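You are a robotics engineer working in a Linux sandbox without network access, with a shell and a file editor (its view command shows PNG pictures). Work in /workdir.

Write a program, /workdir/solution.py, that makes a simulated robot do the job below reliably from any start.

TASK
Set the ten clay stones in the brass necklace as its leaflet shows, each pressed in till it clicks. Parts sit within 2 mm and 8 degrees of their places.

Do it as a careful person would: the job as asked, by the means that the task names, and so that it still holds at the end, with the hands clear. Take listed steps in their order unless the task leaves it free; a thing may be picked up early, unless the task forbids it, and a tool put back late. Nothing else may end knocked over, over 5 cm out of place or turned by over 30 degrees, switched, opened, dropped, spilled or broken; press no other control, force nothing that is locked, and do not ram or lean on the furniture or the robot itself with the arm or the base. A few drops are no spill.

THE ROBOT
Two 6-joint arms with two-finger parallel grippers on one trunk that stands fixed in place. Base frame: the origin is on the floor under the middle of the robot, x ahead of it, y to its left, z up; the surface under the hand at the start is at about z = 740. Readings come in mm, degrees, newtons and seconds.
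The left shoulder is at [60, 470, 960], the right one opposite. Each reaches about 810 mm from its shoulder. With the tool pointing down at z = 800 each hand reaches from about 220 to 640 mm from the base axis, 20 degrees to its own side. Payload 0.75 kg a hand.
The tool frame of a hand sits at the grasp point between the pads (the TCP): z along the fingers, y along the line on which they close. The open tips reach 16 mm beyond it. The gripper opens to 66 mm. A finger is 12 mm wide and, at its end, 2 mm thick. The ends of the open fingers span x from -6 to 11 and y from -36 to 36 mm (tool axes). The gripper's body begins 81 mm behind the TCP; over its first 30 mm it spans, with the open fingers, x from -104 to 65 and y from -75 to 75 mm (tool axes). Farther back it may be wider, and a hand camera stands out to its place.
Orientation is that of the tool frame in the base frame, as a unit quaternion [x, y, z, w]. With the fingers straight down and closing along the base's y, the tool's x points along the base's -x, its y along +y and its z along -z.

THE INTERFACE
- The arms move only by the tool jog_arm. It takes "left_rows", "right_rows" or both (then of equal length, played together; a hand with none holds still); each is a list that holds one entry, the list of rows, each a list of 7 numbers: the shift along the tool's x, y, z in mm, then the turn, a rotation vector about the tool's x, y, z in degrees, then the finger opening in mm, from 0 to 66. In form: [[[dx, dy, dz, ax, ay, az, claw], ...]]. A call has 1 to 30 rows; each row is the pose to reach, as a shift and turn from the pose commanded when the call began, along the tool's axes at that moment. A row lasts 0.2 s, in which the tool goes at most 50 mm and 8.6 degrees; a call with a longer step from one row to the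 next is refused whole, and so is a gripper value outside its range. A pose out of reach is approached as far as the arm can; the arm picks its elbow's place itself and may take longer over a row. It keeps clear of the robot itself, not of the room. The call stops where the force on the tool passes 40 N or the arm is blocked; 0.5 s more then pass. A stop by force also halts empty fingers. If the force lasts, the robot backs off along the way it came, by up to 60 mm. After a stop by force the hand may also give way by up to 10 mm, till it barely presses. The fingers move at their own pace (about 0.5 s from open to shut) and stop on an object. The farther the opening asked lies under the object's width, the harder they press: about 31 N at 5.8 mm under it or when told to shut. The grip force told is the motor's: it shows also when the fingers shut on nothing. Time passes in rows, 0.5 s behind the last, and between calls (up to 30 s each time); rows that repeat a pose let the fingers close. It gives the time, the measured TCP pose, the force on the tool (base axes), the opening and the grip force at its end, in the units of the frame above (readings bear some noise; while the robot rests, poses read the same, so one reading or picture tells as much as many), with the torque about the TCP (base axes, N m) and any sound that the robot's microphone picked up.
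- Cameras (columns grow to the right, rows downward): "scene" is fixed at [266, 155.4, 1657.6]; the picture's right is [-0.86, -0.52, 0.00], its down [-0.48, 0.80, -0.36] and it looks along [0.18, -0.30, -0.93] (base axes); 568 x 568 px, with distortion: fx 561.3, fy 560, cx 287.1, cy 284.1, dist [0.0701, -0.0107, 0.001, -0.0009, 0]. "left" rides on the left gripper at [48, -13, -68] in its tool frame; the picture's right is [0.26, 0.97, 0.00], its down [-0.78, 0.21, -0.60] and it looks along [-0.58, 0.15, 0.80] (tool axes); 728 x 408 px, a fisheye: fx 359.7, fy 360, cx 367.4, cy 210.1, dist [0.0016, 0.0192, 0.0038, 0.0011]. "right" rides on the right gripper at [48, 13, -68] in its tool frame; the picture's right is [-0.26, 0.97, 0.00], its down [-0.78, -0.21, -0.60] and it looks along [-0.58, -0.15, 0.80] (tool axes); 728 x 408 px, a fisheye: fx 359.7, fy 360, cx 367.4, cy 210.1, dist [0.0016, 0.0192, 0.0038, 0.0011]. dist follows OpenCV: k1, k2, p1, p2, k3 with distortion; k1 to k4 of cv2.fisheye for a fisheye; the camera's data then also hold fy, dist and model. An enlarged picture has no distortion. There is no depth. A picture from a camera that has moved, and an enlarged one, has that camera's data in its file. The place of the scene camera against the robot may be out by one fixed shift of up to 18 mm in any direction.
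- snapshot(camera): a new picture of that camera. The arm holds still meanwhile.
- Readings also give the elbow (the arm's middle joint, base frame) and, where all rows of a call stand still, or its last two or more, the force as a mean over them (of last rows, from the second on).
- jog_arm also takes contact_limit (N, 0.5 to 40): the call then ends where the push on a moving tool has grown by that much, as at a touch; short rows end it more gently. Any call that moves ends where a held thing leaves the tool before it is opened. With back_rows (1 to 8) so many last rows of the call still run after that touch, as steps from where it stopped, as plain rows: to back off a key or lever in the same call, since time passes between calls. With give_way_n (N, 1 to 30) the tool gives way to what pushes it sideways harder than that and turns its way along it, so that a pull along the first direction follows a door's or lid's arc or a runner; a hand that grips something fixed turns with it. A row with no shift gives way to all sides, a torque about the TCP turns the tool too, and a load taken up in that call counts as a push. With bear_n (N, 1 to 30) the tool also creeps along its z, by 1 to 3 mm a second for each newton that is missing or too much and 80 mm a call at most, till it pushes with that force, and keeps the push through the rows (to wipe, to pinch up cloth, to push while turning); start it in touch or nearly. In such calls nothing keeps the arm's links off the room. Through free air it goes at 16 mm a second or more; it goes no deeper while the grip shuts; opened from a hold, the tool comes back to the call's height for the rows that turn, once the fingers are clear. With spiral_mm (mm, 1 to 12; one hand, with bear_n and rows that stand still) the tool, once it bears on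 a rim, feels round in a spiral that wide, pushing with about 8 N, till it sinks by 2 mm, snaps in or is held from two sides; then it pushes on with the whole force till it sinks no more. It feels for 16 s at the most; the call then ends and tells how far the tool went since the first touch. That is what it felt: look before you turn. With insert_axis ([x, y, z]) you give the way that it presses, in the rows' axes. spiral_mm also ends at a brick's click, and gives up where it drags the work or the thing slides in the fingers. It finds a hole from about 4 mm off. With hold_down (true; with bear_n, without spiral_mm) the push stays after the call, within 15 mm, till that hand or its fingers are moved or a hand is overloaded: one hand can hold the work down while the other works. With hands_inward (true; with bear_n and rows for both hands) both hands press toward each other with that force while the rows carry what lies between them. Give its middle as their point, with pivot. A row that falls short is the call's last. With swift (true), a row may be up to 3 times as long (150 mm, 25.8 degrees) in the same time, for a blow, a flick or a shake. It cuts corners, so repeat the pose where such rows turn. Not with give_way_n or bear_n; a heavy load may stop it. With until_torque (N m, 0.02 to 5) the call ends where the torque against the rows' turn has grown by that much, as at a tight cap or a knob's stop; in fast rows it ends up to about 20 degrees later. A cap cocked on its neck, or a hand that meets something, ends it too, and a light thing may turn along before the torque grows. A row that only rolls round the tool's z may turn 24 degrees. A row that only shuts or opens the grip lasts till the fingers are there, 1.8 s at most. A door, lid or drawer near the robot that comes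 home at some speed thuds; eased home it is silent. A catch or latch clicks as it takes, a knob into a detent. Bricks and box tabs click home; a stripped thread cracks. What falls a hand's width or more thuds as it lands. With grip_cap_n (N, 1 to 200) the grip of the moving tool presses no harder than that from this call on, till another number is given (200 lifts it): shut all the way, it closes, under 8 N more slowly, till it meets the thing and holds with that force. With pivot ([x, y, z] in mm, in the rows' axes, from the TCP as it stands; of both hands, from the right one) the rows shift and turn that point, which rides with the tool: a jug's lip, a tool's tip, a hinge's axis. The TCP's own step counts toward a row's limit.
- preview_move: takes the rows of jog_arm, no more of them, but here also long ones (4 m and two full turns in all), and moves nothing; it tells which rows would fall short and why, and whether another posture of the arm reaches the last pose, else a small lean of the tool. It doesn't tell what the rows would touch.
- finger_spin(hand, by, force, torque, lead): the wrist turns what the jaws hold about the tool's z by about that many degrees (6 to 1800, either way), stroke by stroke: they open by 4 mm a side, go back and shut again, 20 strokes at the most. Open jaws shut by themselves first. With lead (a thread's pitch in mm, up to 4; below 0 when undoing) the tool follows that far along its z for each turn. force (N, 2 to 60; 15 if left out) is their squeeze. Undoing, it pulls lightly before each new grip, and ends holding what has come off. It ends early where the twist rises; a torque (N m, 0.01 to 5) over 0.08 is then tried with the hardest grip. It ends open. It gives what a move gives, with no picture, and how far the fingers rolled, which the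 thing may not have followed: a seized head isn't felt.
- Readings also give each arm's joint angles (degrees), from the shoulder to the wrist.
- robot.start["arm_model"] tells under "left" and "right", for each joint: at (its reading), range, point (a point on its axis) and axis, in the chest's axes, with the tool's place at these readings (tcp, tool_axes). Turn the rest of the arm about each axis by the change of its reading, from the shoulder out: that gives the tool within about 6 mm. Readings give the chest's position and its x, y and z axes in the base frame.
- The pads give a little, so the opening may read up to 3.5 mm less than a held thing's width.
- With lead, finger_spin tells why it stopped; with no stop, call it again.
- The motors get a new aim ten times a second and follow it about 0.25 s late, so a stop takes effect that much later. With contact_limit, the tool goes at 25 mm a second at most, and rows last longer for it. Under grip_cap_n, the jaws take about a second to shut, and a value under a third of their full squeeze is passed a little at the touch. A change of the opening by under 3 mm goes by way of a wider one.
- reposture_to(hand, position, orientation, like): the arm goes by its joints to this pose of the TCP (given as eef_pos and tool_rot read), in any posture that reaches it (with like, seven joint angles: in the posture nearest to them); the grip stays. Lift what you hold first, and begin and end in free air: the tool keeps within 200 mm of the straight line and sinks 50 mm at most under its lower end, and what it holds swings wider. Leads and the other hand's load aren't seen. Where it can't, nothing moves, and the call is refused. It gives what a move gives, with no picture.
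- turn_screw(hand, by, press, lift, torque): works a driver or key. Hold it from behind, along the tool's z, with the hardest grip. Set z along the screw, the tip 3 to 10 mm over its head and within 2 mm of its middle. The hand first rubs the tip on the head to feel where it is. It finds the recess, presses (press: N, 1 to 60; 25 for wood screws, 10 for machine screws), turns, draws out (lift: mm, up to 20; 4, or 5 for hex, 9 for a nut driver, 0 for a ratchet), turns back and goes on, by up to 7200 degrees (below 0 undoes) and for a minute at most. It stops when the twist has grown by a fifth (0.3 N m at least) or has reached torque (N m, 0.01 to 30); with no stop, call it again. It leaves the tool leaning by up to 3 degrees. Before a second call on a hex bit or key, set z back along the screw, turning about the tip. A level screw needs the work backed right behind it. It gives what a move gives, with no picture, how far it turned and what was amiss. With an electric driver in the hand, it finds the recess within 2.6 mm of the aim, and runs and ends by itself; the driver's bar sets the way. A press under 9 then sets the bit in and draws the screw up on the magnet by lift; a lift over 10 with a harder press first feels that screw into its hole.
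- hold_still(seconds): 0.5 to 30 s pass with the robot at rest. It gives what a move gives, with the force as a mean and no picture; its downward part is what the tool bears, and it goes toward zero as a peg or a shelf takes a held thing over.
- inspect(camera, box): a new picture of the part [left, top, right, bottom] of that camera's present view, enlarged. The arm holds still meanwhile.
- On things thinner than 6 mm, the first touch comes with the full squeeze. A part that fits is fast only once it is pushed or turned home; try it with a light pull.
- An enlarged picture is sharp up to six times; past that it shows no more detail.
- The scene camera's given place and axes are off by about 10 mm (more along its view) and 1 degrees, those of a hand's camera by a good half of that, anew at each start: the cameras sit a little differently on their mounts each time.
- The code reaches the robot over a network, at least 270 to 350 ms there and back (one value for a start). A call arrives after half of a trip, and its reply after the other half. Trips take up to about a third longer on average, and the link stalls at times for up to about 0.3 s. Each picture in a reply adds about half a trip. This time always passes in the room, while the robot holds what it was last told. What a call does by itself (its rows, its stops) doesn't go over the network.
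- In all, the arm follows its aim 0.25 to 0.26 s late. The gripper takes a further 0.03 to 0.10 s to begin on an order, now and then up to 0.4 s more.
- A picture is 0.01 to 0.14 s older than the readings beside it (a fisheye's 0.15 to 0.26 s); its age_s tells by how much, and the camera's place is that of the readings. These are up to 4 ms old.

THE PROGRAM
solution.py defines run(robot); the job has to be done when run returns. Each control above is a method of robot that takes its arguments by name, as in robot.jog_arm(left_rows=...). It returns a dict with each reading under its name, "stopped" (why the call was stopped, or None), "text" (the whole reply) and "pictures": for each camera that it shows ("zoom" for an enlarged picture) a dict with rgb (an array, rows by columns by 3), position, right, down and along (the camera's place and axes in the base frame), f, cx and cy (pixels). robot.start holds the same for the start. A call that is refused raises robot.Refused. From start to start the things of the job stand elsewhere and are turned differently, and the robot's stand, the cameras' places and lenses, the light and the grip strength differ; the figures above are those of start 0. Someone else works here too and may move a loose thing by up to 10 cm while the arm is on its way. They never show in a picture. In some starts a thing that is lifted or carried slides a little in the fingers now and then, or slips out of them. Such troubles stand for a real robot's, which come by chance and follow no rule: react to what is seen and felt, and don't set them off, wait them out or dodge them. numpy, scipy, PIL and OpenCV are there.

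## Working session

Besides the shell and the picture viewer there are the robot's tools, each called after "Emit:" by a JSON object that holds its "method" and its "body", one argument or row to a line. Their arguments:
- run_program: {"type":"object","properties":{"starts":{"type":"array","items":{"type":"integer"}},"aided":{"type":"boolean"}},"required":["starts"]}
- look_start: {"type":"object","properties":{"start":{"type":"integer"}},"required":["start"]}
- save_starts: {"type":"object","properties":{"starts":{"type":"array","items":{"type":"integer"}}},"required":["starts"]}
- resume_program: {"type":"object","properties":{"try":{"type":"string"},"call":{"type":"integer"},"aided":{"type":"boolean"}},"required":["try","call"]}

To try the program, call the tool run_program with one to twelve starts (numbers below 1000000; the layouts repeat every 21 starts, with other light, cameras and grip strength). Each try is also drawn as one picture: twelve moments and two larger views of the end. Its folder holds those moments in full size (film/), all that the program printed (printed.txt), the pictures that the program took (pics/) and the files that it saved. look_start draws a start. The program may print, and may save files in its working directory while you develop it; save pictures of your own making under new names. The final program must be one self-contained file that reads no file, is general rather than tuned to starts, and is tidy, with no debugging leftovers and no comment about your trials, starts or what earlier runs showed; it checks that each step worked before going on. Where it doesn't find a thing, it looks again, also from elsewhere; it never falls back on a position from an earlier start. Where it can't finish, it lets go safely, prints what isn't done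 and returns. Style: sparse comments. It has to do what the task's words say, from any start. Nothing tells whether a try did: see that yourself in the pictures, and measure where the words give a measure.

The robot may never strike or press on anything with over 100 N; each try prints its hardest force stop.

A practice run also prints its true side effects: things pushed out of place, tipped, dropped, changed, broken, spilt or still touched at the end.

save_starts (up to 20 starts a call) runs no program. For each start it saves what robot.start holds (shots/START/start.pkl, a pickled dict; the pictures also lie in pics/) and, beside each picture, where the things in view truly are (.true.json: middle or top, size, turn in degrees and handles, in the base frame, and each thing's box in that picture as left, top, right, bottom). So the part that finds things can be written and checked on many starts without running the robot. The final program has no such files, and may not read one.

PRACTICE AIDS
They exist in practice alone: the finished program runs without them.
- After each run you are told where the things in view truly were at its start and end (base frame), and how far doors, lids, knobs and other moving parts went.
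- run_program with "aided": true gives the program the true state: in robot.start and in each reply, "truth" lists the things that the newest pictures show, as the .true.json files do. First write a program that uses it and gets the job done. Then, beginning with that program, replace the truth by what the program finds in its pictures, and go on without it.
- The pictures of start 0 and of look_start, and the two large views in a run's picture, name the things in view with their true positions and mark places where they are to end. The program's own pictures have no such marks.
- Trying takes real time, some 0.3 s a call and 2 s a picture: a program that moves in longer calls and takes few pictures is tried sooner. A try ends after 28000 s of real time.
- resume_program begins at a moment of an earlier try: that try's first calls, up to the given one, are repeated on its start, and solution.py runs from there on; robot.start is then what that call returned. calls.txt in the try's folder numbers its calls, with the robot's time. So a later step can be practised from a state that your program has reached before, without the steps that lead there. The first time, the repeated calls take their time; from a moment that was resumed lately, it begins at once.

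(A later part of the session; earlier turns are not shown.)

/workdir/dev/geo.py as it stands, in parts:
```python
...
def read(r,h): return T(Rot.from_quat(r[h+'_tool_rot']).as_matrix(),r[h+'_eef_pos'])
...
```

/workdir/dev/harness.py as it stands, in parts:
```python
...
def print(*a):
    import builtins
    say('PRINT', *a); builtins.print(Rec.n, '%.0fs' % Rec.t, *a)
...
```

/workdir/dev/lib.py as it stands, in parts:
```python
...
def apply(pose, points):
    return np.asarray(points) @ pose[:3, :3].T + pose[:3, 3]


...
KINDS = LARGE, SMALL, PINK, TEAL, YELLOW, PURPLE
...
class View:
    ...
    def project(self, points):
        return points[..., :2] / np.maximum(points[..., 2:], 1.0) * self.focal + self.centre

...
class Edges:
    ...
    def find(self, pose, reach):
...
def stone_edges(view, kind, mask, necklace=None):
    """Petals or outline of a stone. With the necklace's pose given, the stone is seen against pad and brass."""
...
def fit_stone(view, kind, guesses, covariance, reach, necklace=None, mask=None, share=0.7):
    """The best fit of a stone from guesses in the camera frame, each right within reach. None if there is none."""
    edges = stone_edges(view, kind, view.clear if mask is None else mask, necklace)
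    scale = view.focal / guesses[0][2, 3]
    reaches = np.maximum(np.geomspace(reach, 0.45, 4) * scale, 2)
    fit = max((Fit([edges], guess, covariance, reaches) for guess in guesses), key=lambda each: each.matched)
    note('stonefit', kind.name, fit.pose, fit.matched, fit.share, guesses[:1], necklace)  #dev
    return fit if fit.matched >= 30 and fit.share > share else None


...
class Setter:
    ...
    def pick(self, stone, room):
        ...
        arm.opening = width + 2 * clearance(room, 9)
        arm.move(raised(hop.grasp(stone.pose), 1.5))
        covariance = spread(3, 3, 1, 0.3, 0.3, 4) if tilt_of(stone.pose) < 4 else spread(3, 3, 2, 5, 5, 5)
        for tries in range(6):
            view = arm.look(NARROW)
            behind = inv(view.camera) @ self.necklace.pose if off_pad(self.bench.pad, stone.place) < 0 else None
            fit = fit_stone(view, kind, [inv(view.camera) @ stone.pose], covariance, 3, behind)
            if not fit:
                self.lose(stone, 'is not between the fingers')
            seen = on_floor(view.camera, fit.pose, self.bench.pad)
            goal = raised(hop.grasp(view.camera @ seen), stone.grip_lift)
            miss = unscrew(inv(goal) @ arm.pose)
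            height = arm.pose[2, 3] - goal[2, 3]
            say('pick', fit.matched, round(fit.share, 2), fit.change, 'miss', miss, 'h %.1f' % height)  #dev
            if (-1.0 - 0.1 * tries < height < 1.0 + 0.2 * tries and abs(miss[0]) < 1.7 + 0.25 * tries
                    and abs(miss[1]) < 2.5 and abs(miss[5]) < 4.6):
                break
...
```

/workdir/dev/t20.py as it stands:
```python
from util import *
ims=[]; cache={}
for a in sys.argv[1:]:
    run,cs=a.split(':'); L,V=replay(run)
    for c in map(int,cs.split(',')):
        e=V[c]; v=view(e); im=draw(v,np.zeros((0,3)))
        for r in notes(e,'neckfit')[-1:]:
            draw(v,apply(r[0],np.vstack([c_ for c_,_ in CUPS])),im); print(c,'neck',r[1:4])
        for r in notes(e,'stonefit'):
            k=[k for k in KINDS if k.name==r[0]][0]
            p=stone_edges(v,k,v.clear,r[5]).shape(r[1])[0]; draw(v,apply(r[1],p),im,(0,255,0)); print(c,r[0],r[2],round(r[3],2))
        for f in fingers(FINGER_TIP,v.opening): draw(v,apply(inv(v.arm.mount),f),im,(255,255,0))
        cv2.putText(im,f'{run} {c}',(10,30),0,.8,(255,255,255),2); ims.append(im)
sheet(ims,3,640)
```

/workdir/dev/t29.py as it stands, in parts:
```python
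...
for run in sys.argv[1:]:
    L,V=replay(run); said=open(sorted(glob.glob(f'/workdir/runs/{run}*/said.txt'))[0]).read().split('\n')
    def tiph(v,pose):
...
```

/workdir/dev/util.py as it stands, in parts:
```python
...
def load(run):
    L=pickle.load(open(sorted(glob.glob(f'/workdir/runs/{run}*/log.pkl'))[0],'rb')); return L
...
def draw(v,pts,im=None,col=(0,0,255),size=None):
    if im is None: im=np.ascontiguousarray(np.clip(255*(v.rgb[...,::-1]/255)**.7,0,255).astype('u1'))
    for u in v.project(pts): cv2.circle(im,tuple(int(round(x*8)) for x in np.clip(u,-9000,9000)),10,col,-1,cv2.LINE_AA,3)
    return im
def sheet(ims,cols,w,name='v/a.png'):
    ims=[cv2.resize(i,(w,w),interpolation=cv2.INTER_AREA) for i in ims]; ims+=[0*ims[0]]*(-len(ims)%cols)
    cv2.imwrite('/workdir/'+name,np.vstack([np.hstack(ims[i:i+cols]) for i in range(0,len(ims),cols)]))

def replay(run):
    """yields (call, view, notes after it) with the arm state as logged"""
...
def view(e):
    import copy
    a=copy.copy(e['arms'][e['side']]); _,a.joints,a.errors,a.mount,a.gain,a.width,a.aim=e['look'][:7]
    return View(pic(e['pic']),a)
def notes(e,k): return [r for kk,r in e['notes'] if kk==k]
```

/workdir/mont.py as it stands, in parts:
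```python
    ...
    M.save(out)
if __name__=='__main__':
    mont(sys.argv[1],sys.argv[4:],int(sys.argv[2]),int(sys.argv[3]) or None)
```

```bash
cd /workdir && for s in 11 12; do echo S$s; grep "!!\|SET\|seated\|press\|review" runs/013_start$s/said.txt | cut -c1-150 | head -64; done
```

```text
S11
46 84s seated (177, 0.92, [-0.21, -0.2 ,  0.46, -0.18,  0.16, -0.14])) neck 307 0.86 [-0.05 -0.27  0.43  0.09 -0.14  0.12]
49 89s    !! snap None 
49 89s press 8 [6.9, 8.1, 1.4] [-0.46 -0.14  0.6 ]
50 90s SET 0 ['snap']
68 111s seated (101, 0.84, [ 0.41,  0.01,  0.51, -0.31,  0.32, -0.02])) neck 286 0.92 [ 0.2   0.12  0.5   0.06 -0.26 -0.05]
71 116s    !! snap None 
71 116s press 8 [2.7, 2.0, -1.3] [0.11 0.67 0.72]
72 117s SET 2 ['snap']
91 144s seated (112, 0.93, [ 0.11, -0.14,  1.49, -0.62, -0.86, -0.03])) neck 319 0.94 [ 0.04 -0.33  0.58 -0.15 -0.01 -0.02]
94 148s    !! snap None 
94 148s press 8 [5.4, -7.1, 0.4] [ 0.27 -1.57  2.31]
95 150s SET 1 ['snap']
111 175s    !! snap None 
115 179s seated (110, 0.92, [-0.42, -0.03,  0.98,  0.65, -4.14,  0.11])) neck 270 0.93 [ 0.04 -0.64  1.08 -0.09 -0.04 -0.04]
118 183s press 8 [0.8, -3.1, 12.6] [ 1.18 -0.48  1.38]
119 185s SET 3 ['snap']
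141 215s seated (120, 1.0, [ 0.03, -0.2 ,  1.71, -0.25,  0.54, -1.16])) neck 193 0.89 [-0.91 -0.2   0.38 -0.09  0.03  0.84]
144 220s    !! snap None 
144 220s press 8 [-5.7, -6.0, 12.4] [0.64 0.09 0.19]
145 221s SET 4 ['snap']
167 246s seated (120, 1.0, [-0.07, -0.13,  1.41,  0.52, -0.61,  0.43])) neck 213 0.91 [ 0.17 -0.11  0.1  -0.08 -0.09 -0.  ]
170 251s    !! snap None 
170 251s press 8 [-0.4, 0.4, 9.8] [1.33 0.95 0.48]
171 252s SET 6 ['snap']
189 280s seated (113, 0.94, [-0.  , -0.17,  1.79, -0.88,  0.91,  1.4 ])) neck 181 0.7 [ 0.01 -0.96  0.48  0.03 -0.15 -0.31]
192 285s    !! snap None 
192 285s press 8 [1.1, 0.8, 12.5] [ 0.85 -1.31  1.15]
193 286s SET 5 ['snap']
219 330s seated (119, 0.99, [0.18, 0.07, 0.4 , 0.48, 2.07, 0.29])) neck 190 0.78 [-0.37  0.18  0.32  0.03  0.01  0.23]
221 333s    !! snap None 
222 335s press 8 [4.7, -4.7, 14.9] [ 1.31 -0.92  1.25]
223 336s SET 7 ['snap']
252 377s seated (120, 1.0, [-0.06, -0.23,  0.99,  0.74, -0.46,  0.04])) neck 173 0.97 [ 0.26 -0.35  0.02 -0.06 -0.08 -0.09]
255 382s    !! snap None 
255 382s press 8 [11.2, 7.9, 2.9] [-0.22 -0.85  0.64]
256 383s SET 8 ['snap']
294 443s    !! pop None 
296 444s seated (120, 1.0, [-0.43,  0.21,  2.17, -0.21,  0.28,  2.59])) neck 221 0.82 [-0.63  0.43  0.08  0.03 -0.16 -1.82]
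298 448s    !! snap None 
299 449s press 8 [-2.1, -3.7, 15.1] [ 0.49 -0.64  0.89]
300 450s SET 9 ['pop', 'snap']
302 454s review 0 (192, 1.0, [-0.11, -0.02, -0.44, -0.22,  0.51, -0.05]))
302 454s review 1 (118, 0.98, [-0.05,  0.07, -0.28, -0.58,  0.34, -0.11]))
302 454s review 2 (119, 0.99, [ 0.06, -0.09, -0.32,  0.5 ,  0.13,  0.04]))
302 454s review 3 (120, 1.0, [-0.08, -0.06,  0.3 , -0.02,  0.14, -0.22]))
302 454s review 4 (116, 0.97, [-0.15, -0.03,  0.37,  0.13,  0.08, -0.88]))
302 454s review 5 (119, 0.99, [ 0.07,  0.04,  0.29, -0.04, -0.15,  2.12]))
302 454s review 6 (118, 0.98, [ 0.13, -0.09, -0.  ,  0.03,  0.01,  0.13]))
302 454s review 7 (106, 0.88, [ 0.1 ,  0.4 , -0.81,  0.21,  0.09,  0.04]))
302 454s review 8 (109, 0.91, [-0.63,  0.09,  0.45,  0.02, -0.22,  0.08]))
302 454s review 9 (106, 0.88, [ 0.03, -0.14, -0.33,  0.16, -0.29,  2.56]))
304 458s seated (165, 0.86, [-0.05,  0.34, -0.91,  0.17, -0.18, -0.18])) neck 256 0.75 [-0.09 -0.27  0.02  0.07  0.09  0.05]
307 463s press 8 [1.9, 0.8, 18.6] [-1.02 -1.55  0.66]
308 464s press 6 [4.1, 2.8, 24.9] [-1.   -1.52  0.56]
309 466s press 6 [-1.1, -3.1, 28.5] [-0.97 -1.53  0.58]
312 468s seated (169, 0.88, [-0.02,  0.26, -0.99, -0.11, -0.13, -0.16])) neck 264 0.79 [ 0.08 -0.03  0.21  0.07  0.04 -0.02]
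312 468s SET 0 []
314 472s seated (100, 0.83, [-0.11,  0.04, -0.42, -0.82,  0.78, -0.2 ])) neck 267 0.76 [-0.41 -0.24  0.14  0.05 -0.32 -0.03]
317 476s press 8 [5.8, 6.1, 16.5] [-0.5   0.62  0.86]
318 478s press 6 [-1.8, -1.7, 18.6] [-0.5   0.62  0.76]
319 479s press 6 [9.1, 9.7, 26.7] [-0.45  0.62  0.68]
322 482s seated (102, 0.85, [-0.21, -0.05, -0.31, -1.05,  1.  , -0.27])) neck 283 0.79 [-0.05 -0.24  0.41  0.05 -0.31  0.1 ]
322 482s SET 1 []
324 485s seated (97, 0.81, [ 0.17, -0.04, -0.47, -0.03,  0.36,  0.1 ])) neck 382 0.88 [ 0.06  0.35  0.03 -0.06 -0.09  0.16]
S12
52 91s seated (176, 0.92, [ 0.14,  0.07,  0.84, -1.84,  0.48,  0.09])) neck 354 0.91 [ 0.15  0.01  0.23  0.16 -0.15  0.01]
55 96s    !! snap None 
55 96s press 8 [8.6, 13.5, 2.5] [2.1  1.89 0.95]
56 97s SET 0 ['snap']
82 131s seated (113, 0.94, [-0.15, -0.05,  1.15,  0.55,  0.77,  0.69])) neck 339 0.9 [ 0.59 -0.06  0.02 -0.17 -0.08 -0.35]
85 135s    !! snap None 
85 135s press 8 [-3.0, 5.1, 9.8] [ 2.69 -0.55  1.4 ]
86 137s SET 1 ['snap']
114 171s seated (104, 0.87, [-0.31, -0.01,  1.4 ,  0.14, -0.22, -0.74])) neck 184 0.94 [ 0.22  0.23 -0.1  -0.23 -0.14 -0.11]
117 176s    !! snap None 
117 176s press 8 [-2.5, 4.3, 11.5] [ 0.19 -2.33  1.19]
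118 177s SET 2 ['snap']
144 206s seated (120, 1.0, [ 0.02, -0.16,  2.08, -0.32, -0.14,  0.6 ])) neck 190 0.9 [ 0.43 -0.57  0.07  0.14 -0.07 -0.55]
147 210s    !! snap None 
147 210s press 8 [-4.5, 6.7, 11.4] [ 0.83 -1.37  1.46]
148 212s SET 3 ['snap']
166 237s seated (102, 0.85, [ 0.22, -0.02,  1.1 , -1.02, -6.57, -0.15])) neck 286 0.86 [-0.37  0.3   0.21 -0.14  0.05  0.11]
169 241s    !! snap None 
169 241s press 8 [1.9, 0.4, -1.2] [-0.06  0.1   0.9 ]
170 242s SET 4 ['snap']
191 267s seated (112, 0.93, [ 0.06,  0.09,  0.05,  0.84, -0.39,  0.28])) neck 233 0.97 [-0.2  -0.24  0.08 -0.11 -0.09 -0.17]
194 272s press 8 [-7.5, -8.3, 15.5] [ 0.92 -0.25  0.35]
195 273s press 6 [1.0, 0.6, 20.5] [ 0.98 -0.34  0.34]
196 275s press 6 [-5.5, -4.9, 26.6] [ 1.08 -0.44  0.34]
199 278s seated (112, 0.93, [ 0.17,  0.14, -0.28,  1.6 , -0.01,  0.72])) neck 254 0.96 [ 0.07  0.    0.02 -0.07  0.   -0.01]
199 278s SET 6 []
218 304s seated (118, 0.98, [-0.37,  0.19,  1.47, -0.01,  0.28, -2.84])) neck 209 0.88 [ 0.37 -0.33  0.5  -0.03 -0.11 -0.24]
221 309s    !! snap None 
221 309s press 8 [-3.3, 5.4, 11.8] [ 1.92 -2.48  0.92]
222 310s SET 5 ['snap']
242 334s seated (120, 1.0, [-0.16, -0.  ,  1.33,  0.11, -0.13, -0.01])) neck 195 0.9 [ 0.08  0.16 -0.08  0.01 -0.03  0.08]
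245 339s    !! snap None 
245 339s press 8 [-2.2, 3.8, 11.4] [ 1.35 -2.86  1.5 ]
246 340s SET 7 ['snap']
270 376s seated (120, 1.0, [ 0.06,  0.11,  0.62, -1.08,  0.11,  0.08])) neck 218 0.9 [ 0.36  0.22 -0.32 -0.12 -0.16 -0.36]
273 381s press 8 [7.3, 5.8, -0.3] [-0.56 -0.43  2.6 ]
274 382s    !! snap None 
274 382s press 6 [3.9, 5.0, 3.3] [-1.12 -1.    0.81]
275 384s SET 8 ['snap']
302 426s seated (120, 1.0, [-0.51, -0.04,  2.34,  1.07, -0.69, -1.02])) neck 222 0.91 [ 0.51  0.26  0.15  0.11 -0.22  0.1 ]
305 430s    !! snap None 
305 430s press 8 [-1.9, 3.1, 13.8] [ 1.86 -2.95  1.52]
306 432s SET 9 ['snap']
309 438s review 0 (192, 1.0, [ 0.11,  0.23,  0.15, -0.26,  0.05,  0.23]))
309 438s review 1 (120, 1.0, [-0.13, -0.04, -0.02,  0.4 ,  0.09, -0.28]))
309 438s review 2 (120, 1.0, [-0.13,  0.1 ,  0.07, -0.16,  0.29, -0.07]))
309 438s review 3 (120, 1.0, [-0.08,  0.07,  0.54, -0.01,  0.06,  0.47]))
309 438s review 4 (120, 1.0, [-0.02, -0.19,  0.29,  0.18, -0.07, -0.48]))
309 438s review 5 (117, 0.98, [-0.05,  0.15,  0.48,  0.38,  0.41, -1.3 ]))
309 438s review 6 (120, 1.0, [-0.09, -0.28,  0.14, -0.19,  0.1 , -0.13]))
309 438s review 7 (102, 0.85, [-0.44,  0.22,  0.15, -0.09, -0.26, -0.14]))
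309 438s review 8 (88, 0.73, [-0.97,  0.64,  0.32, -0.31, -0.39, -0.03]))
309 438s review 9 (120, 1.0, [-0.03,  0.37,  0.75,  0.29, -0.49, -0.56]))
312 448s seated (161, 0.84, [ 0.06, -0.06, -0.32, -1.14,  0.24,  0.14])) neck 253 0.77 [ 0.31  0.26 -0.39  0.02 -0.1   0.01]
315 452s press 8 [4.6, 5.0, 18.5] [ 0.59 -0.86  1.  ]
316 454s press 6 [5.8, 7.1, 20.2] [ 0.79 -0.89  1.  ]
317 455s press 6 [5.1, 7.0, 28.6] [ 0.79 -0.99  0.9 ]
320 458s seated (162, 0.84, [ 0.05, -0.21, -0.41, -1.86,  0.31,  0.14])) neck 234 0.73 [-0.19 -0.07 -0.08 -0.03 -0.04 -0.05]
320 458s SET 0 []
322 461s seated (100, 0.83, [ 0.07,  0.04, -0.51,  0.29, -0.71,  0.3 ])) neck 288 0.8 [-0.26 -0.38 -0.53 -0.07 -0.25  0.  ]
325 466s press 8 [6.0, 6.9, 17.6] [ 0.59 -0.45  1.36]
326 467s press 6 [1.1, 0.0, 23.3] [ 0.72 -0.53  1.36]
327 468s press 6 [1.0, -0.2, 28.4] [ 0.82 -0.53  1.36]
330 471s seated (112, 0.93, [ 0.21,  1.23, -2.34,  3.06, -3.22, -0.25])) neck 278 0.78 [ 0.01  0.09  0.15  0.01 -0.26  0.04]
```

```bash
cd /workdir/dev && python3 - <<'E'
from util import *
import collections
for run in sorted(glob.glob('/workdir/runs/01[23]_*')):
    L=pickle.load(open(run+'/log.pkl','rb')); i=0; H=[]
    for n,k,r in L:
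        if n in('note','start'): continue
        i+=1
        t=[l for l in r['text'].split('\n') if 'heard' in l.lower() or 'sound' in l.lower()]
        if r.get('heard') or t: H.append((i,n[:3],r.get('heard'),[x for x in t if x!='heard: '+str(r.get('heard'))]))
    print(run[-11:],' '.join(f'{i}{"I" if n=="ins" else ""}:{h}{t or ""}' for i,n,h,t in H))
E
grep "^1[89][0-9] " ../runs/013_start12/said.txt | cut -c1-170;  grep "^2[89][0-9] " ../runs/013_start11/said.txt | cut -c1-170;  grep "^1[23][0-9] " ../runs/013_start8/said.txt | cut -c1-170
```

```text
/012_start1 61:snap 83:snap 117:snap 155:snap 181:snap 202:snap 225:snap 258:snap 284:snap 300:snap
012_start16 58:snap 82:snap 104:snap 125:snap 144:snap 190:snap 216:snap 242:snap 267:snap 537:snap
012_start19 
012_start25 55:snap 76:snap 101:snap 124:snap 146:snap 169:snap 241:snap 278:snap 302:snap 328:snap
/012_start5 56:snap 80:snap 107:snap 145:snap 163:snap 169:snap 204:snap 284:snap 306:snap 336:snap 370:snap
/012_start9 59:snap 82:snap 107:snap 124:snap 224:snap 251:snap 274:snap 297:snap 324:snap 349:snap
/013_start0 61:snap 82:snap 117:snap 140:snap 181:snap 205:snap 238:snap 273:snap 302:snap 328:snap
013_start10 50:snap 79:snap 118:snap 149:snap 197:snap 219:snap 248:snap
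013_start11 49:snap 71:snap 94:snap 111:snap 144:snap 170:snap 192:snap 221:snap 255:snap 294:pop 298:snap 370:pop 389:snap 396:pop 406:snap
013_start12 55:snap 85:snap 117:snap 147:snap 169:snap 221:snap 245:snap 274:snap 305:snap 398:pop 414:snap
013_start13 57:snap 109:snap 136:snap 162:snap 185:snap 201:snap 233:snap 257:snap 283:snap 323:snap 384:snap
013_start14 54:snap 86:snap 135:snap 171:snap 220:snap 261:snap 284:snap 309:snap 333:snap 350:snap
013_start19 51:snap 71:snap 99:snap 130:snap 157:snap 179:snap
/013_start2 55:snap 83:snap 111:snap 142:snap 164:snap 189:snap 213:snap 236:snap 259:snap 275:snap 282:snap
/013_start3 71:snap 92:snap 115:snap 138:snap 159:snap 178:snap 203:snap 226:snap 252:snap 279:snap
/013_start6 54:snap 78:snap 103:snap 115:snap 122:snap 144:snap 163:snap 188:snap 211:snap
/013_start7 51:snap 72:snap 96:snap 119:snap 146:snap 176:snap 210:snap 248:snap 271:snap 324:snap
/013_start8 53:snap 76:snap 107:snap 132:pop 138:snap
180 257s held (64, 1.0, [ 0.22,  0.02,  0.58, -0.11, -0.22, -0.23]))
180 257s rel [-1.31 -3.34 22.48 -0.35  0.23 -0.03] neck 162 0.93 [-0.36  1.18 -0.12 -0.3  -0.1  -0.14]
182 259s held (63, 1.0, [-0.04, -0.07,  0.11,  0.02,  0.03, -0.2 ]))
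182 259s rel [ 1.74  1.04  9.79  0.48 -0.45 -0.08] neck 159 0.95 [-0.59 -0.45 -0.09 -0.21 -0.09  0.09]
184 261s held (63, 1.0, [-0.08, -0.06,  0.17, -0.01, -0.03, -0.16]))
184 261s rel [-0.88  0.72  6.3   0.44  0.28 -0.23] neck 171 0.95 [-0.28 -0.04 -0.24 -0.17 -0.12  0.09]
186 263s held (63, 1.0, [-0.06, -0.06,  0.14,  0.19, -0.08,  0.03]))
186 263s rel [-0.23 -0.67  4.44  0.05  0.16  0.08] neck 169 0.95 [-0.13  0.06  0.02 -0.17 -0.07  0.05]
188 264s held (60, 0.94, [-0.02, -0.03,  0.06,  0.02,  0.05, -0.77]))
188 264s rel [-0.27 -0.32  2.66  0.02  0.32 -0.12] neck 168 0.95 [ 0.03  0.16 -0.53 -0.16 -0.06 -0.05]
191 267s seated (112, 0.93, [ 0.06,  0.09,  0.05,  0.84, -0.39,  0.28])) neck 233 0.97 [-0.2  -0.24  0.08 -0.11 -0.09 -0.17]
194 272s press 8 [-7.5, -8.3, 15.5] [ 0.92 -0.25  0.35]
195 273s press 6 [1.0, 0.6, 20.5] [ 0.98 -0.34  0.34]
196 275s press 6 [-5.5, -4.9, 26.6] [ 1.08 -0.44  0.34]
199 278s seated (112, 0.93, [ 0.17,  0.14, -0.28,  1.6 , -0.01,  0.72])) neck 254 0.96 [ 0.07  0.    0.02 -0.07  0.   -0.01]
199 278s SET 6 []
199 278s hop teal oval 5 left cost 0.3 0 -4 0 5
280 427s pick 120 1.0 [-0.02  0.07  0.12  0.01 -0.01  0.01] miss [ 0.44 -0.31  0.62  0.32  0.3  -0.12] h -0.6
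281 429s width 21.7 22.999124230475942
283 432s held (72, 0.97, [-0.93, -0.33,  0.81, -0.05, -0.03, -0.08]))
283 432s rel [-1.42  0.42 27.12  0.21 -0.04 -0.29] neck 89 0.91 [ 1.94  0.44 -0.72 -0.03 -0.05 -0.06]
285 434s held (73, 0.99, [-0.06,  0.  ,  0.12, -0.08,  0.13, -0.02]))
285 434s rel [-0.16 -1.4   8.96 -0.01 -0.32  0.01] neck 93 0.94 [-0.25 -0.01 -0.64 -0.03 -0.06 -0.06]
287 435s held (72, 0.99, [-0.04,  0.  ,  0.06,  0.05,  0.13,  0.02]))
287 435s rel [-1.07 -1.2   6.06  0.11 -0.07  0.  ] neck 98 0.96 [ 0.2   0.16 -0.46 -0.04 -0.05 -0.01]
289 437s held (72, 0.99, [-0.03,  0.  ,  0.05,  0.09,  0.1 ,  0.01]))
289 437s rel [-0.95 -1.21  5.86  0.12 -0.05 -0.02] neck 97 0.94 [ 0.21  0.11 -0.38 -0.04 -0.06 -0.  ]
291 439s held (73, 0.99, [-0.06,  0.  ,  0.12, -0.02,  0.18,  0.04]))
291 439s rel [-0.07 -0.3   6.91  0.18 -0.06 -0.01] neck 100 0.98 [-0.08  0.07 -0.26 -0.04 -0.07 -0.04]
293 441s held (73, 0.99, [-0.04,  0.07, -0.01,  0.33, -0.  , -0.12]))
293 441s rel [-0.2  -0.14  3.02  0.15  0.07 -0.07] neck 101 0.96 [-0.   -0.07 -0.38 -0.04 -0.08 -0.01]
294 443s    !! pop None 
296 444s seated (120, 1.0, [-0.43,  0.21,  2.17, -0.21,  0.28,  2.59])) neck 221 0.82 [-0.63  0.43  0.08  0.03 -0.16 -1.82]
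298 448s    !! snap None 
299 449s press 8 [-2.1, -3.7, 15.1] [ 0.49 -0.64  0.89]
121 195s held (68, 0.99, [ 0.02,  0.03, -0.05, -0.05, -0.08, -0.06]))
121 195s rel [ 1.88  1.35  7.85  0.57 -0.1  -0.01] neck 108 0.92 [ 0.04 -0.07 -0.07 -0.   -0.01  0.05]
123 197s held (68, 0.99, [ 0.01, -0.  ,  0.02, -0.11, -0.13, -0.11]))
123 197s rel [0.13 1.1  7.83 0.57 0.47 0.03] neck 102 0.89 [ 0.02 -0.06  0.13 -0.03 -0.01  0.03]
125 199s held (69, 1.0, [ 0.02, -0.  ,  0.01, -0.16, -0.2 , -0.1 ]))
125 199s rel [ 0.6  -0.9   8.09 -0.02  0.4   0.1 ] neck 92 0.88 [ 0.02  0.03 -0.02  0.02 -0.01 -0.01]
127 201s held (69, 1.0, [ 0.  ,  0.01,  0.  , -0.05, -0.04, -0.03]))
127 201s rel [-0.47  0.1   8.05  0.23  0.67 -0.35] neck 99 0.91 [-0.14 -0.03 -0.07 -0.01 -0.04 -0.  ]
129 202s held (68, 0.99, [-0.01,  0.04, -0.02,  0.01,  0.19,  0.26]))
129 202s rel [-0.02  0.13  4.27  0.61  0.32 -0.67] neck 91 0.89 [ 0.37  1.18 -0.22 -0.   -0.04  0.58]
131 204s held (68, 0.99, [-0.  ,  0.08, -0.09,  0.06,  0.25,  0.35]))
131 204s rel [ 0.27  0.17  3.41  0.66  0.19 -0.55] neck 86 0.88 [ 0.68  1.44 -0.22 -0.01 -0.02  0.6 ]
132 206s    !! pop None 
134 207s seated (110, 0.92, [ 0.05,  0.57, -0.75,  2.94,  3.94,  0.12])) neck 207 0.88 [ 0.48  1.64  0.04 -0.1  -0.07  0.62]
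137 212s press 8 [5.1, 7.2, 1.0] [0.1  0.6  1.32]
138 213s    !! snap None 
138 213s press 6 [-1.8, -0.6, 4.9] [-0.    0.49  1.22]
139 215s SET 4 ['pop', 'snap']
139 215s hop pink square 3 right cost 1.5 0 12 270 3
```

```bash
cd /workdir/dev && grep "^3[6-9][0-9] \|^40[0-9] " ../runs/013_start11/said.txt | cut -c1-170; echo;  grep "^3[7-9][0-9] \|^4[01][0-9] " ../runs/013_start12/said.txt | cut -c1-170
```

```text
362 539s seated (94, 0.78, [-0.68,  0.08,  1.14, -1.26, -0.76,  1.39])) neck 188 0.84 [-0.68 -0.64  0.1   0.08  0.08  0.19]
362 539s SET 5 []
362 539s hop teal oval 6 right cost 0.1 0 0 0 6
364 542s stones [('teal ', 461.3, -166.0, 752.5, -4.0, 20.3), ('yello', 487.0, -166.3, 750.8, -5.2, 9.4)]
366 544s pick 103 0.86 [-0.76 -0.32  1.49  0.25 -1.53  1.9 ] miss [-2.59 -0.46 -2.58 -0.21 -0.36  2.2 ] h 2.6
368 546s pick 108 0.9 [-0.32  0.16  0.7   3.72 -1.18 -0.15] miss [ 0.64 -1.26 -0.02  0.    0.4  -1.19] h 0.0
369 548s width 14.6 15.9987411579815
370 550s    !! pop None 
371 550s held (53, 0.98, [ 0.14,  0.08,  0.16,  0.44, -0.12, -1.74]))
371 550s rel [-2.52  0.59 23.87  0.63  0.06 -0.9 ] neck 191 0.9 [ 2.55  0.3   0.15 -0.08  0.03 -0.79]
373 552s held (52, 0.96, [-0.  , -0.01, -0.05,  0.07, -0.14, -0.32]))
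373 552s rel [ 1.44  0.06  9.15  0.65 -0.99 -0.45] neck 189 0.92 [ 0.78  0.42  0.26 -0.04  0.03 -0.31]
375 554s held (48, 0.89, [-0.01,  0.01, -0.2 ,  0.2 , -0.12, -0.36]))
375 554s rel [ 0.65  0.88  8.71  0.88 -0.75 -0.59] neck 186 0.93 [ 0.45  0.29  0.38 -0.04 -0.01 -0.15]
377 556s held (54, 1.0, [-0.03, -0.06, -0.29,  0.07, -0.15, -0.92]))
377 556s rel [-1.23 -0.37  6.72  0.58 -0.21 -0.54] neck 190 0.91 [ 0.16  0.1   0.45 -0.05 -0.01 -0.1 ]
379 558s held (54, 0.98, [-0.03, -0.05, -0.36,  0.1 , -0.19, -0.91]))
379 558s rel [-0.8  -1.02  6.42  0.43 -0.29 -0.41] neck 186 0.92 [ 0.27  0.27  0.02 -0.06 -0.03 -0.14]
381 560s held (52, 0.95, [-0.06, -0.05, -0.4 ,  0.11, -0.15, -0.91]))
381 560s rel [-0.1  -0.09  6.19  0.7  -0.52 -0.33] neck 193 0.94 [ 0.22  0.06  0.07 -0.02  0.01 -0.1 ]
383 561s held (56, 1.0, [-0.85, -0.46, -0.13, -2.09,  5.57, -2.22]))
383 561s SLID
383 561s rel [-0.62 -0.01  4.17 -1.14  4.83 -2.95] neck 192 0.94 [ 0.46  0.28  0.18 -0.05  0.    0.18]
386 564s seated (120, 1.0, [-0.35,  0.1 ,  1.82, -0.05, -0.56,  2.34])) neck 264 0.93 [ 0.84  0.05  0.45 -0.01  0.06 -0.06]
389 569s    !! snap None 
389 569s press 8 [5.0, 4.4, 2.1] [ 1.18 -0.71  0.59]
390 570s SET 6 ['pop', 'snap']
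390 570s hop yellow round 7 right cost 1.6 27 -20 9 7
392 574s stones [('yello', 497.2, -21.4, 752.0, -3.0, 2.4)]
394 576s pick 102 0.85 [ 0.09  0.09  0.18 -0.04 -0.    0.17] miss [ 0.92 -0.07  0.13  0.18  0.15 -0.12] h -0.4
395 577s width 13.3 14.99942884596257
396 580s    !! pop None 
397 580s held (52, 0.79, [ 0.01, -0.2 , -0.5 , -0.05, -0.02,  0.19]))
397 580s rel [-3.41  2.38 22.44 -0.08  0.03  0.78] neck 150 0.86 [ 2.05 -2.08 -0.12 -0.05 -0.07 -0.58]
399 582s held (51, 0.78, [-0.06,  0.02,  0.02, -0.12,  0.41,  0.05]))
399 582s rel [-0.15  0.3   9.66 -0.32 -0.41 -0.09] neck 145 0.85 [ 0.07 -0.35 -0.25 -0.05 -0.13  0.11]
401 583s held (51, 0.78, [-0.31, -0.1 ,  0.41, -0.4 ,  0.54, -0.06]))
401 583s rel [ 0.01 -0.04  2.96 -0.34 -0.38 -0.14] neck 127 0.83 [ 0.19 -0.24  0.02 -0.04 -0.13  0.12]
404 587s seated (120, 1.0, [-0.25, -0.22,  1.49,  0.15,  0.29,  0.06])) neck 143 0.88 [ 0.26 -0.29  0.12 -0.13 -0.06 -0.16]
406 590s    !! snap None 
407 591s press 8 [-8.8, -9.3, 13.2] [0.2  1.02 0.81]
408 593s SET 7 ['pop', 'snap']
408 593s hop yellow round 8 right cost 423.3 333 0 54 8
408 593s PRINT Trying again: the yellow round stone is out of reach.

370 542s press 6 [-6.1, 8.5, 20.2] [-1.89 -1.17  0.94]
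371 544s press 6 [-3.4, 3.8, 26.1] [-1.89 -1.17  0.83]
374 546s seated (95, 0.79, [ 0.01, -0.02,  0.06, -1.03, -0.03, -3.01])) neck 211 0.89 [ 0.2   0.24  0.31 -0.02  0.09  0.09]
374 546s SET 5 []
374 546s hop teal oval 6 right cost 0.2 0 0 0 6
378 558s stones [('teal ', 413.9, -119.2, 750.6, -4.6, 20.7), ('yello', 438.8, -120.0, 751.6, 2.4, 0.0)]
378 558s hop teal oval 6 right cost 473.0 0 0 0 6
378 558s PRINT Trying again: the teal oval stone is out of reach.
381 563s stones [('teal ', 411.3, -119.1, 753.0, 179.8, 0.0), ('yello', 439.4, -120.5, 750.8, 4.6, 0.0), ('yello', 441.7, 21.3, 755.6, -4.0, 16.6)]
381 563s hop teal oval 6 right cost 0.2 180 0 180 6
383 567s seated (109, 0.91, [-0.11, -0.08, -0.1 , -0.5 ,  0.01,  0.  ])) neck 224 0.91 [ 0.33 -0.02  0.05 -0.11  0.08 -0.01]
386 572s press 8 [4.1, 5.2, 15.8] [-0.1  -1.29  0.59]
387 573s press 6 [1.7, 1.7, 20.7] [-0.06 -1.43  0.57]
388 574s press 6 [4.9, 5.3, 26.6] [ 0.04 -1.53  0.46]
391 577s seated (105, 0.88, [-0.  , -0.08, -0.02, -0.69,  0.02,  0.44])) neck 228 0.92 [-0.03 -0.43 -0.07 -0.09  0.01 -0.1 ]
391 577s SET 6 []
391 577s hop yellow round 7 left cost 0.3 333 -8 0 7
394 587s stones [('yello', 444.3, 26.6, 752.7, -4.6, 11.3)]
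396 589s pick 114 0.95 [-0.11 -0.31 -0.32  0.74  5.82  0.31] miss [-0.18 -1.99 -0.27 -0.36 -0.06  0.17] h 0.3
397 590s width 13.5 14.99942884596257
398 593s    !! pop None 
399 593s held (56, 0.82, [ 0.23,  0.13, -0.21,  0.21, -0.04,  0.04]))
399 593s rel [ 2.71 -0.8  24.8   0.01 -0.33  0.16] neck 151 0.91 [-1.39 -0.54 -0.33  0.04 -0.01  0.04]
401 595s held (55, 0.81, [-0.1 , -0.01,  0.05, -0.08,  0.47, -0.02]))
401 595s rel [-0.54  1.54  5.45  0.57  0.58  0.25] neck 150 0.84 [-0.43 -0.38 -0.26  0.02  0.04 -0.04]
403 597s held (48, 0.71, [-0.1 ,  0.03,  0.08,  0.23,  0.36, -0.02]))
403 597s rel [ 2.53 -1.49  9.39  0.04  0.39 -0.26] neck 139 0.81 [-0.16 -0.08  0.06  0.   -0.02 -0.08]
405 598s held (49, 0.73, [-0.14, -0.04,  0.05,  0.05,  0.49, -0.03]))
405 598s rel [-0.26  1.64  7.75  0.83  1.11 -0.27] neck 156 0.86 [-0.78  0.17 -0.61  0.01  0.03 -0.04]
407 600s held (50, 0.74, [-0.12, -0.01,  0.06, -0.08,  0.49, -0.02]))
407 600s rel [-0.98  1.4   6.74  0.66  1.18  0.05] neck 156 0.84 [-0.13 -0.25  0.34  0.01  0.05 -0.07]
409 602s held (53, 0.78, [-0.09,  0.05,  0.02,  0.24,  0.56,  0.01]))
409 602s rel [-0.47  0.13  3.72  0.24  1.01 -0.32] neck 150 0.83 [ 0.06 -0.08 -0.03 -0.03  0.06 -0.07]
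412 605s seated (120, 1.0, [ 0.35, -0.07,  0.85,  1.2 ,  1.45,  0.21])) neck 199 0.89 [ 0.23 -0.22  0.05  0.   -0.06  0.08]
414 608s    !! snap None 
415 610s press 8 [6.9, -8.5, 19.0] [ 0.58 -0.33  1.  ]
416 611s SET 7 ['pop', 'snap']
416 611s hop yellow round 8 right cost 435.1 126 0 261 8
416 611s PRINT Trying again: the yellow round stone is out of reach.
```

View /workdir/runs/013_start19/film.png

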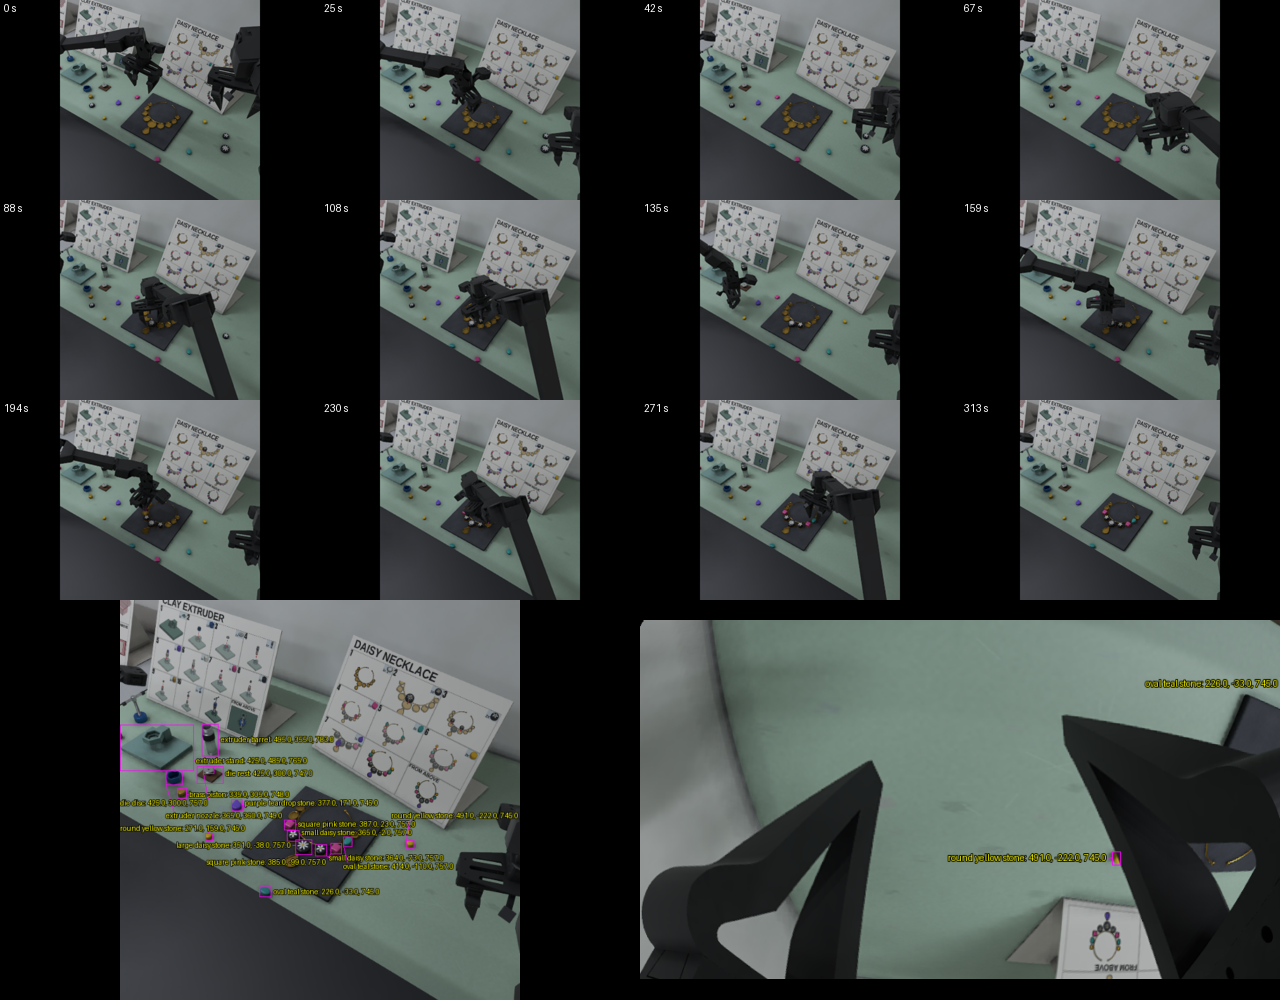

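```bash
cd /workdir/dev && python3 t20.py 013_start6:225,229 013_start10:262,265 013_start8:141,143
```

```text
225 yellow round 118 0.98
229 yellow round 30 0.61
229 yellow round 32 0.65
262 yellow round 119 0.99
265 yellow round 48 0.65
265 yellow round 49 0.64
141 pink square 110 0.92
143 pink square 80 0.67
```

View /workdir/v/a.png

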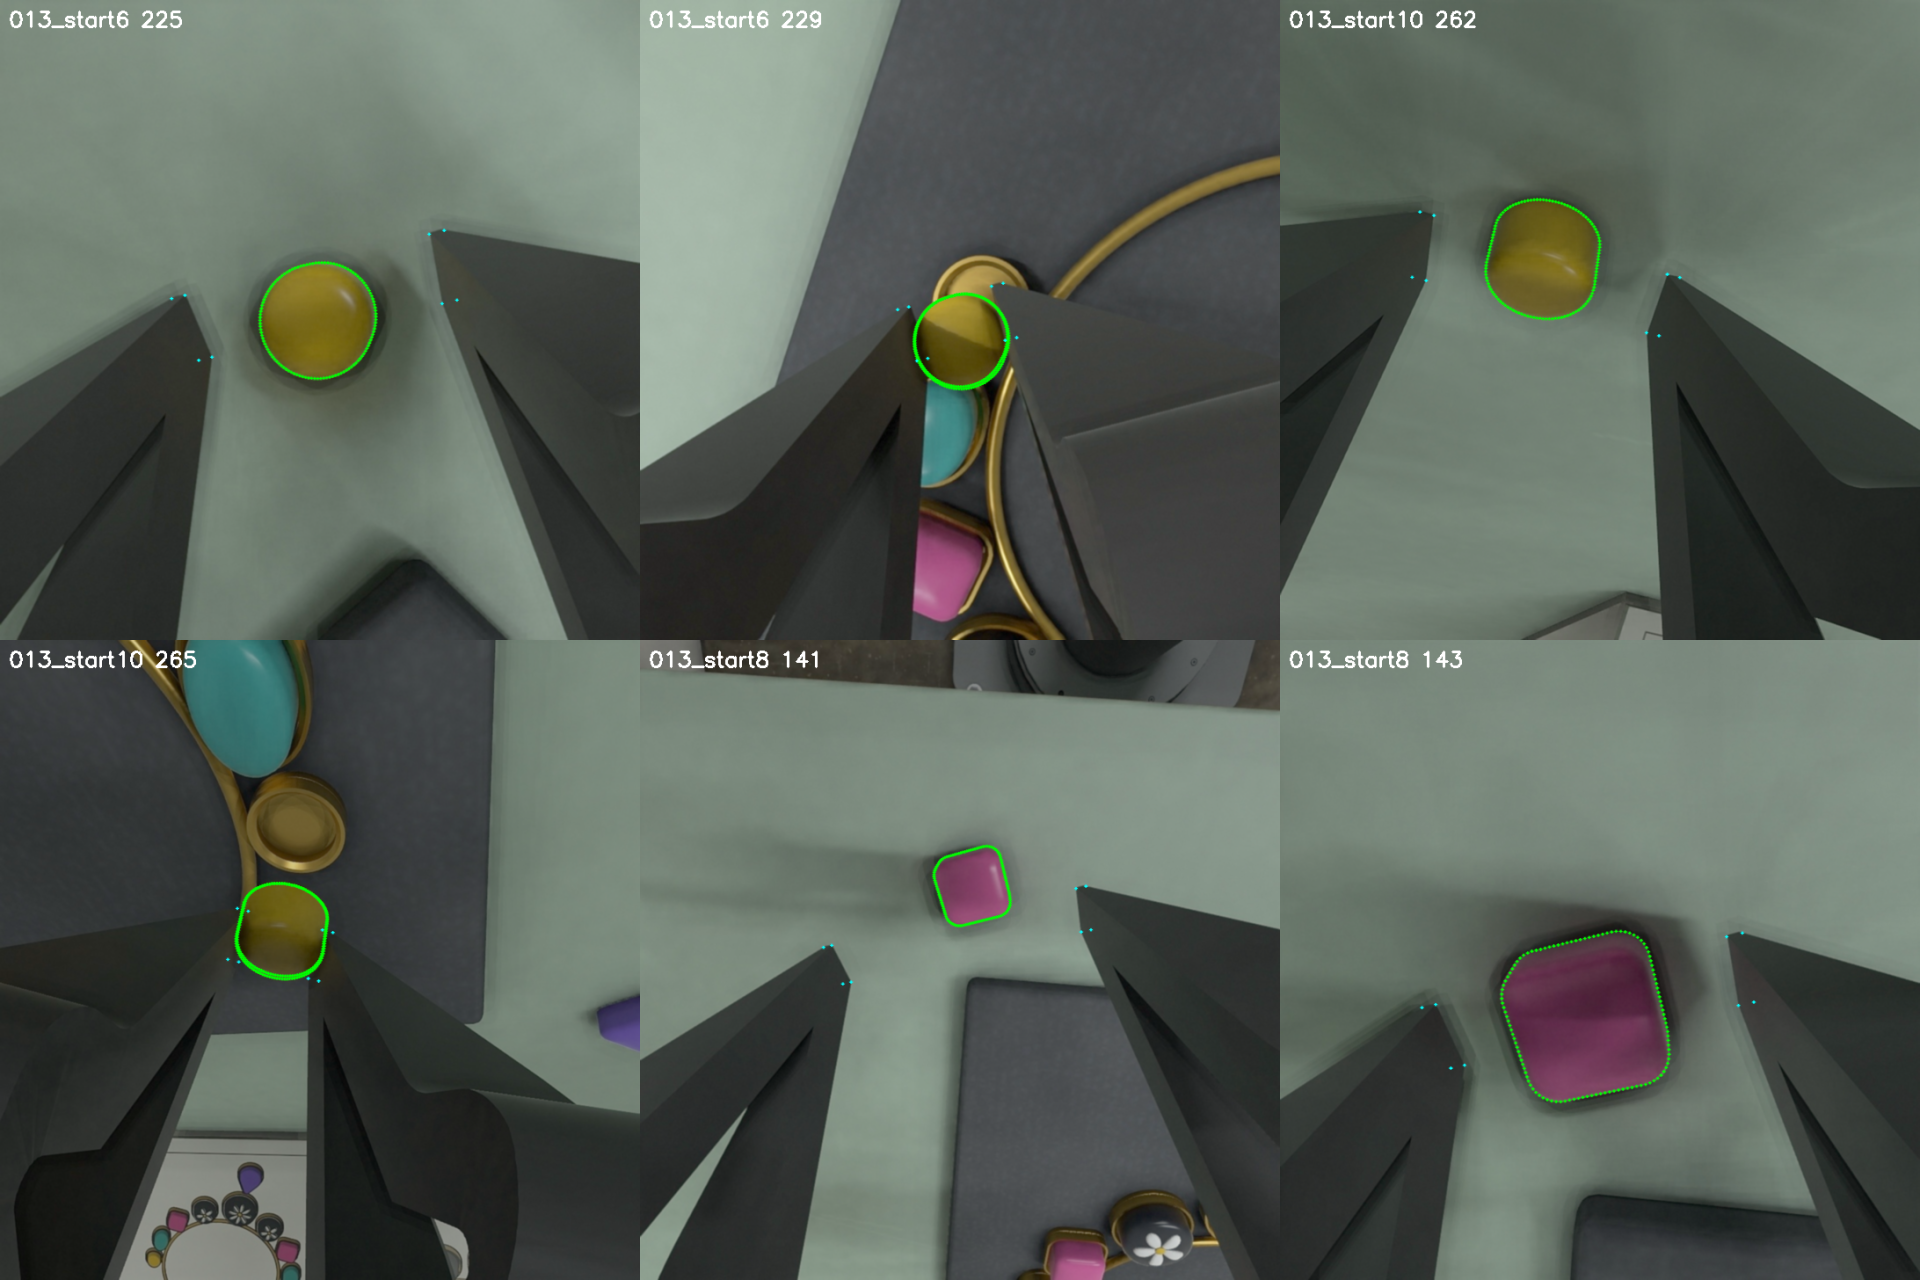

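```bash
cd /workdir/dev && cat > t30.py <<'E'
# cache of close stone views: pick / held / seated
from util import *
import re
def cases(runs,what=('pick','held','seated')):
    for run in runs:
        L,V=replay(run); said=open(sorted(glob.glob(f'/workdir/runs/{run}*/said.txt'))[0]).read().split('\n')
        for l in said:
            w=l.split()
            if len(w)<3: continue
            t=w[2]
            if 'not between' in l: t='pick'
            if t in what and int(w[0]) in V:
                e=V[int(w[0])]; F=notes(e,'stonefit')
                if F: yield run,int(w[0]),t,e,F
if __name__=='__main__':
    ims=[]
    for a in sys.argv[1:]:
        run,cs=a.split(':'); L,V=replay(run)
        for c in map(int,cs.split(',')):
            e=V[c]; v=view(e); r=notes(e,'stonefit')[0]; k=[k for k in KINDS if k.name==r[0]][0]
            E=stone_edges(v,k,v.clear,r[5]); pts,pix,acr,n=E.find(r[1],2.7)
            ctr=v.project(apply(r[1],[(0,0,5)]))[0].astype(int); R=110
            a_=draw(v,np.zeros((0,3))); b=cv2.cvtColor(cv2.normalize(E.image,None,0,255,cv2.NORM_MINMAX).astype('u1'),cv2.COLOR_GRAY2BGR)
            for im in (a_,b):
                im=cv2.resize(im[ctr[1]-R:ctr[1]+R,ctr[0]-R:ctr[0]+R],None,fx=3,fy=3,interpolation=cv2.INTER_CUBIC)
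                for u in v.project(apply(r[1],E.shape(r[1])[0])): cv2.circle(im,tuple(((u-ctr+R+.5)*3).astype(int)),1,(0,0,255),-1)
                for u in pix: cv2.circle(im,tuple(((u-ctr+R+.5)*3).astype(int)),2,(0,255,0),-1)
                ims.append(im)
            print(c,len(pts),n,v.rgb.shape)
    sheet(ims,4,480)
E
python3 t30.py 013_start6:229 013_start10:265 013_start8:143 013_start12:403
```

```text
229 31 49 (728, 728, 3)
265 52 74 (728, 728, 3)
143 70 120 (728, 728, 3)
403 60 68 (728, 728, 3)
```

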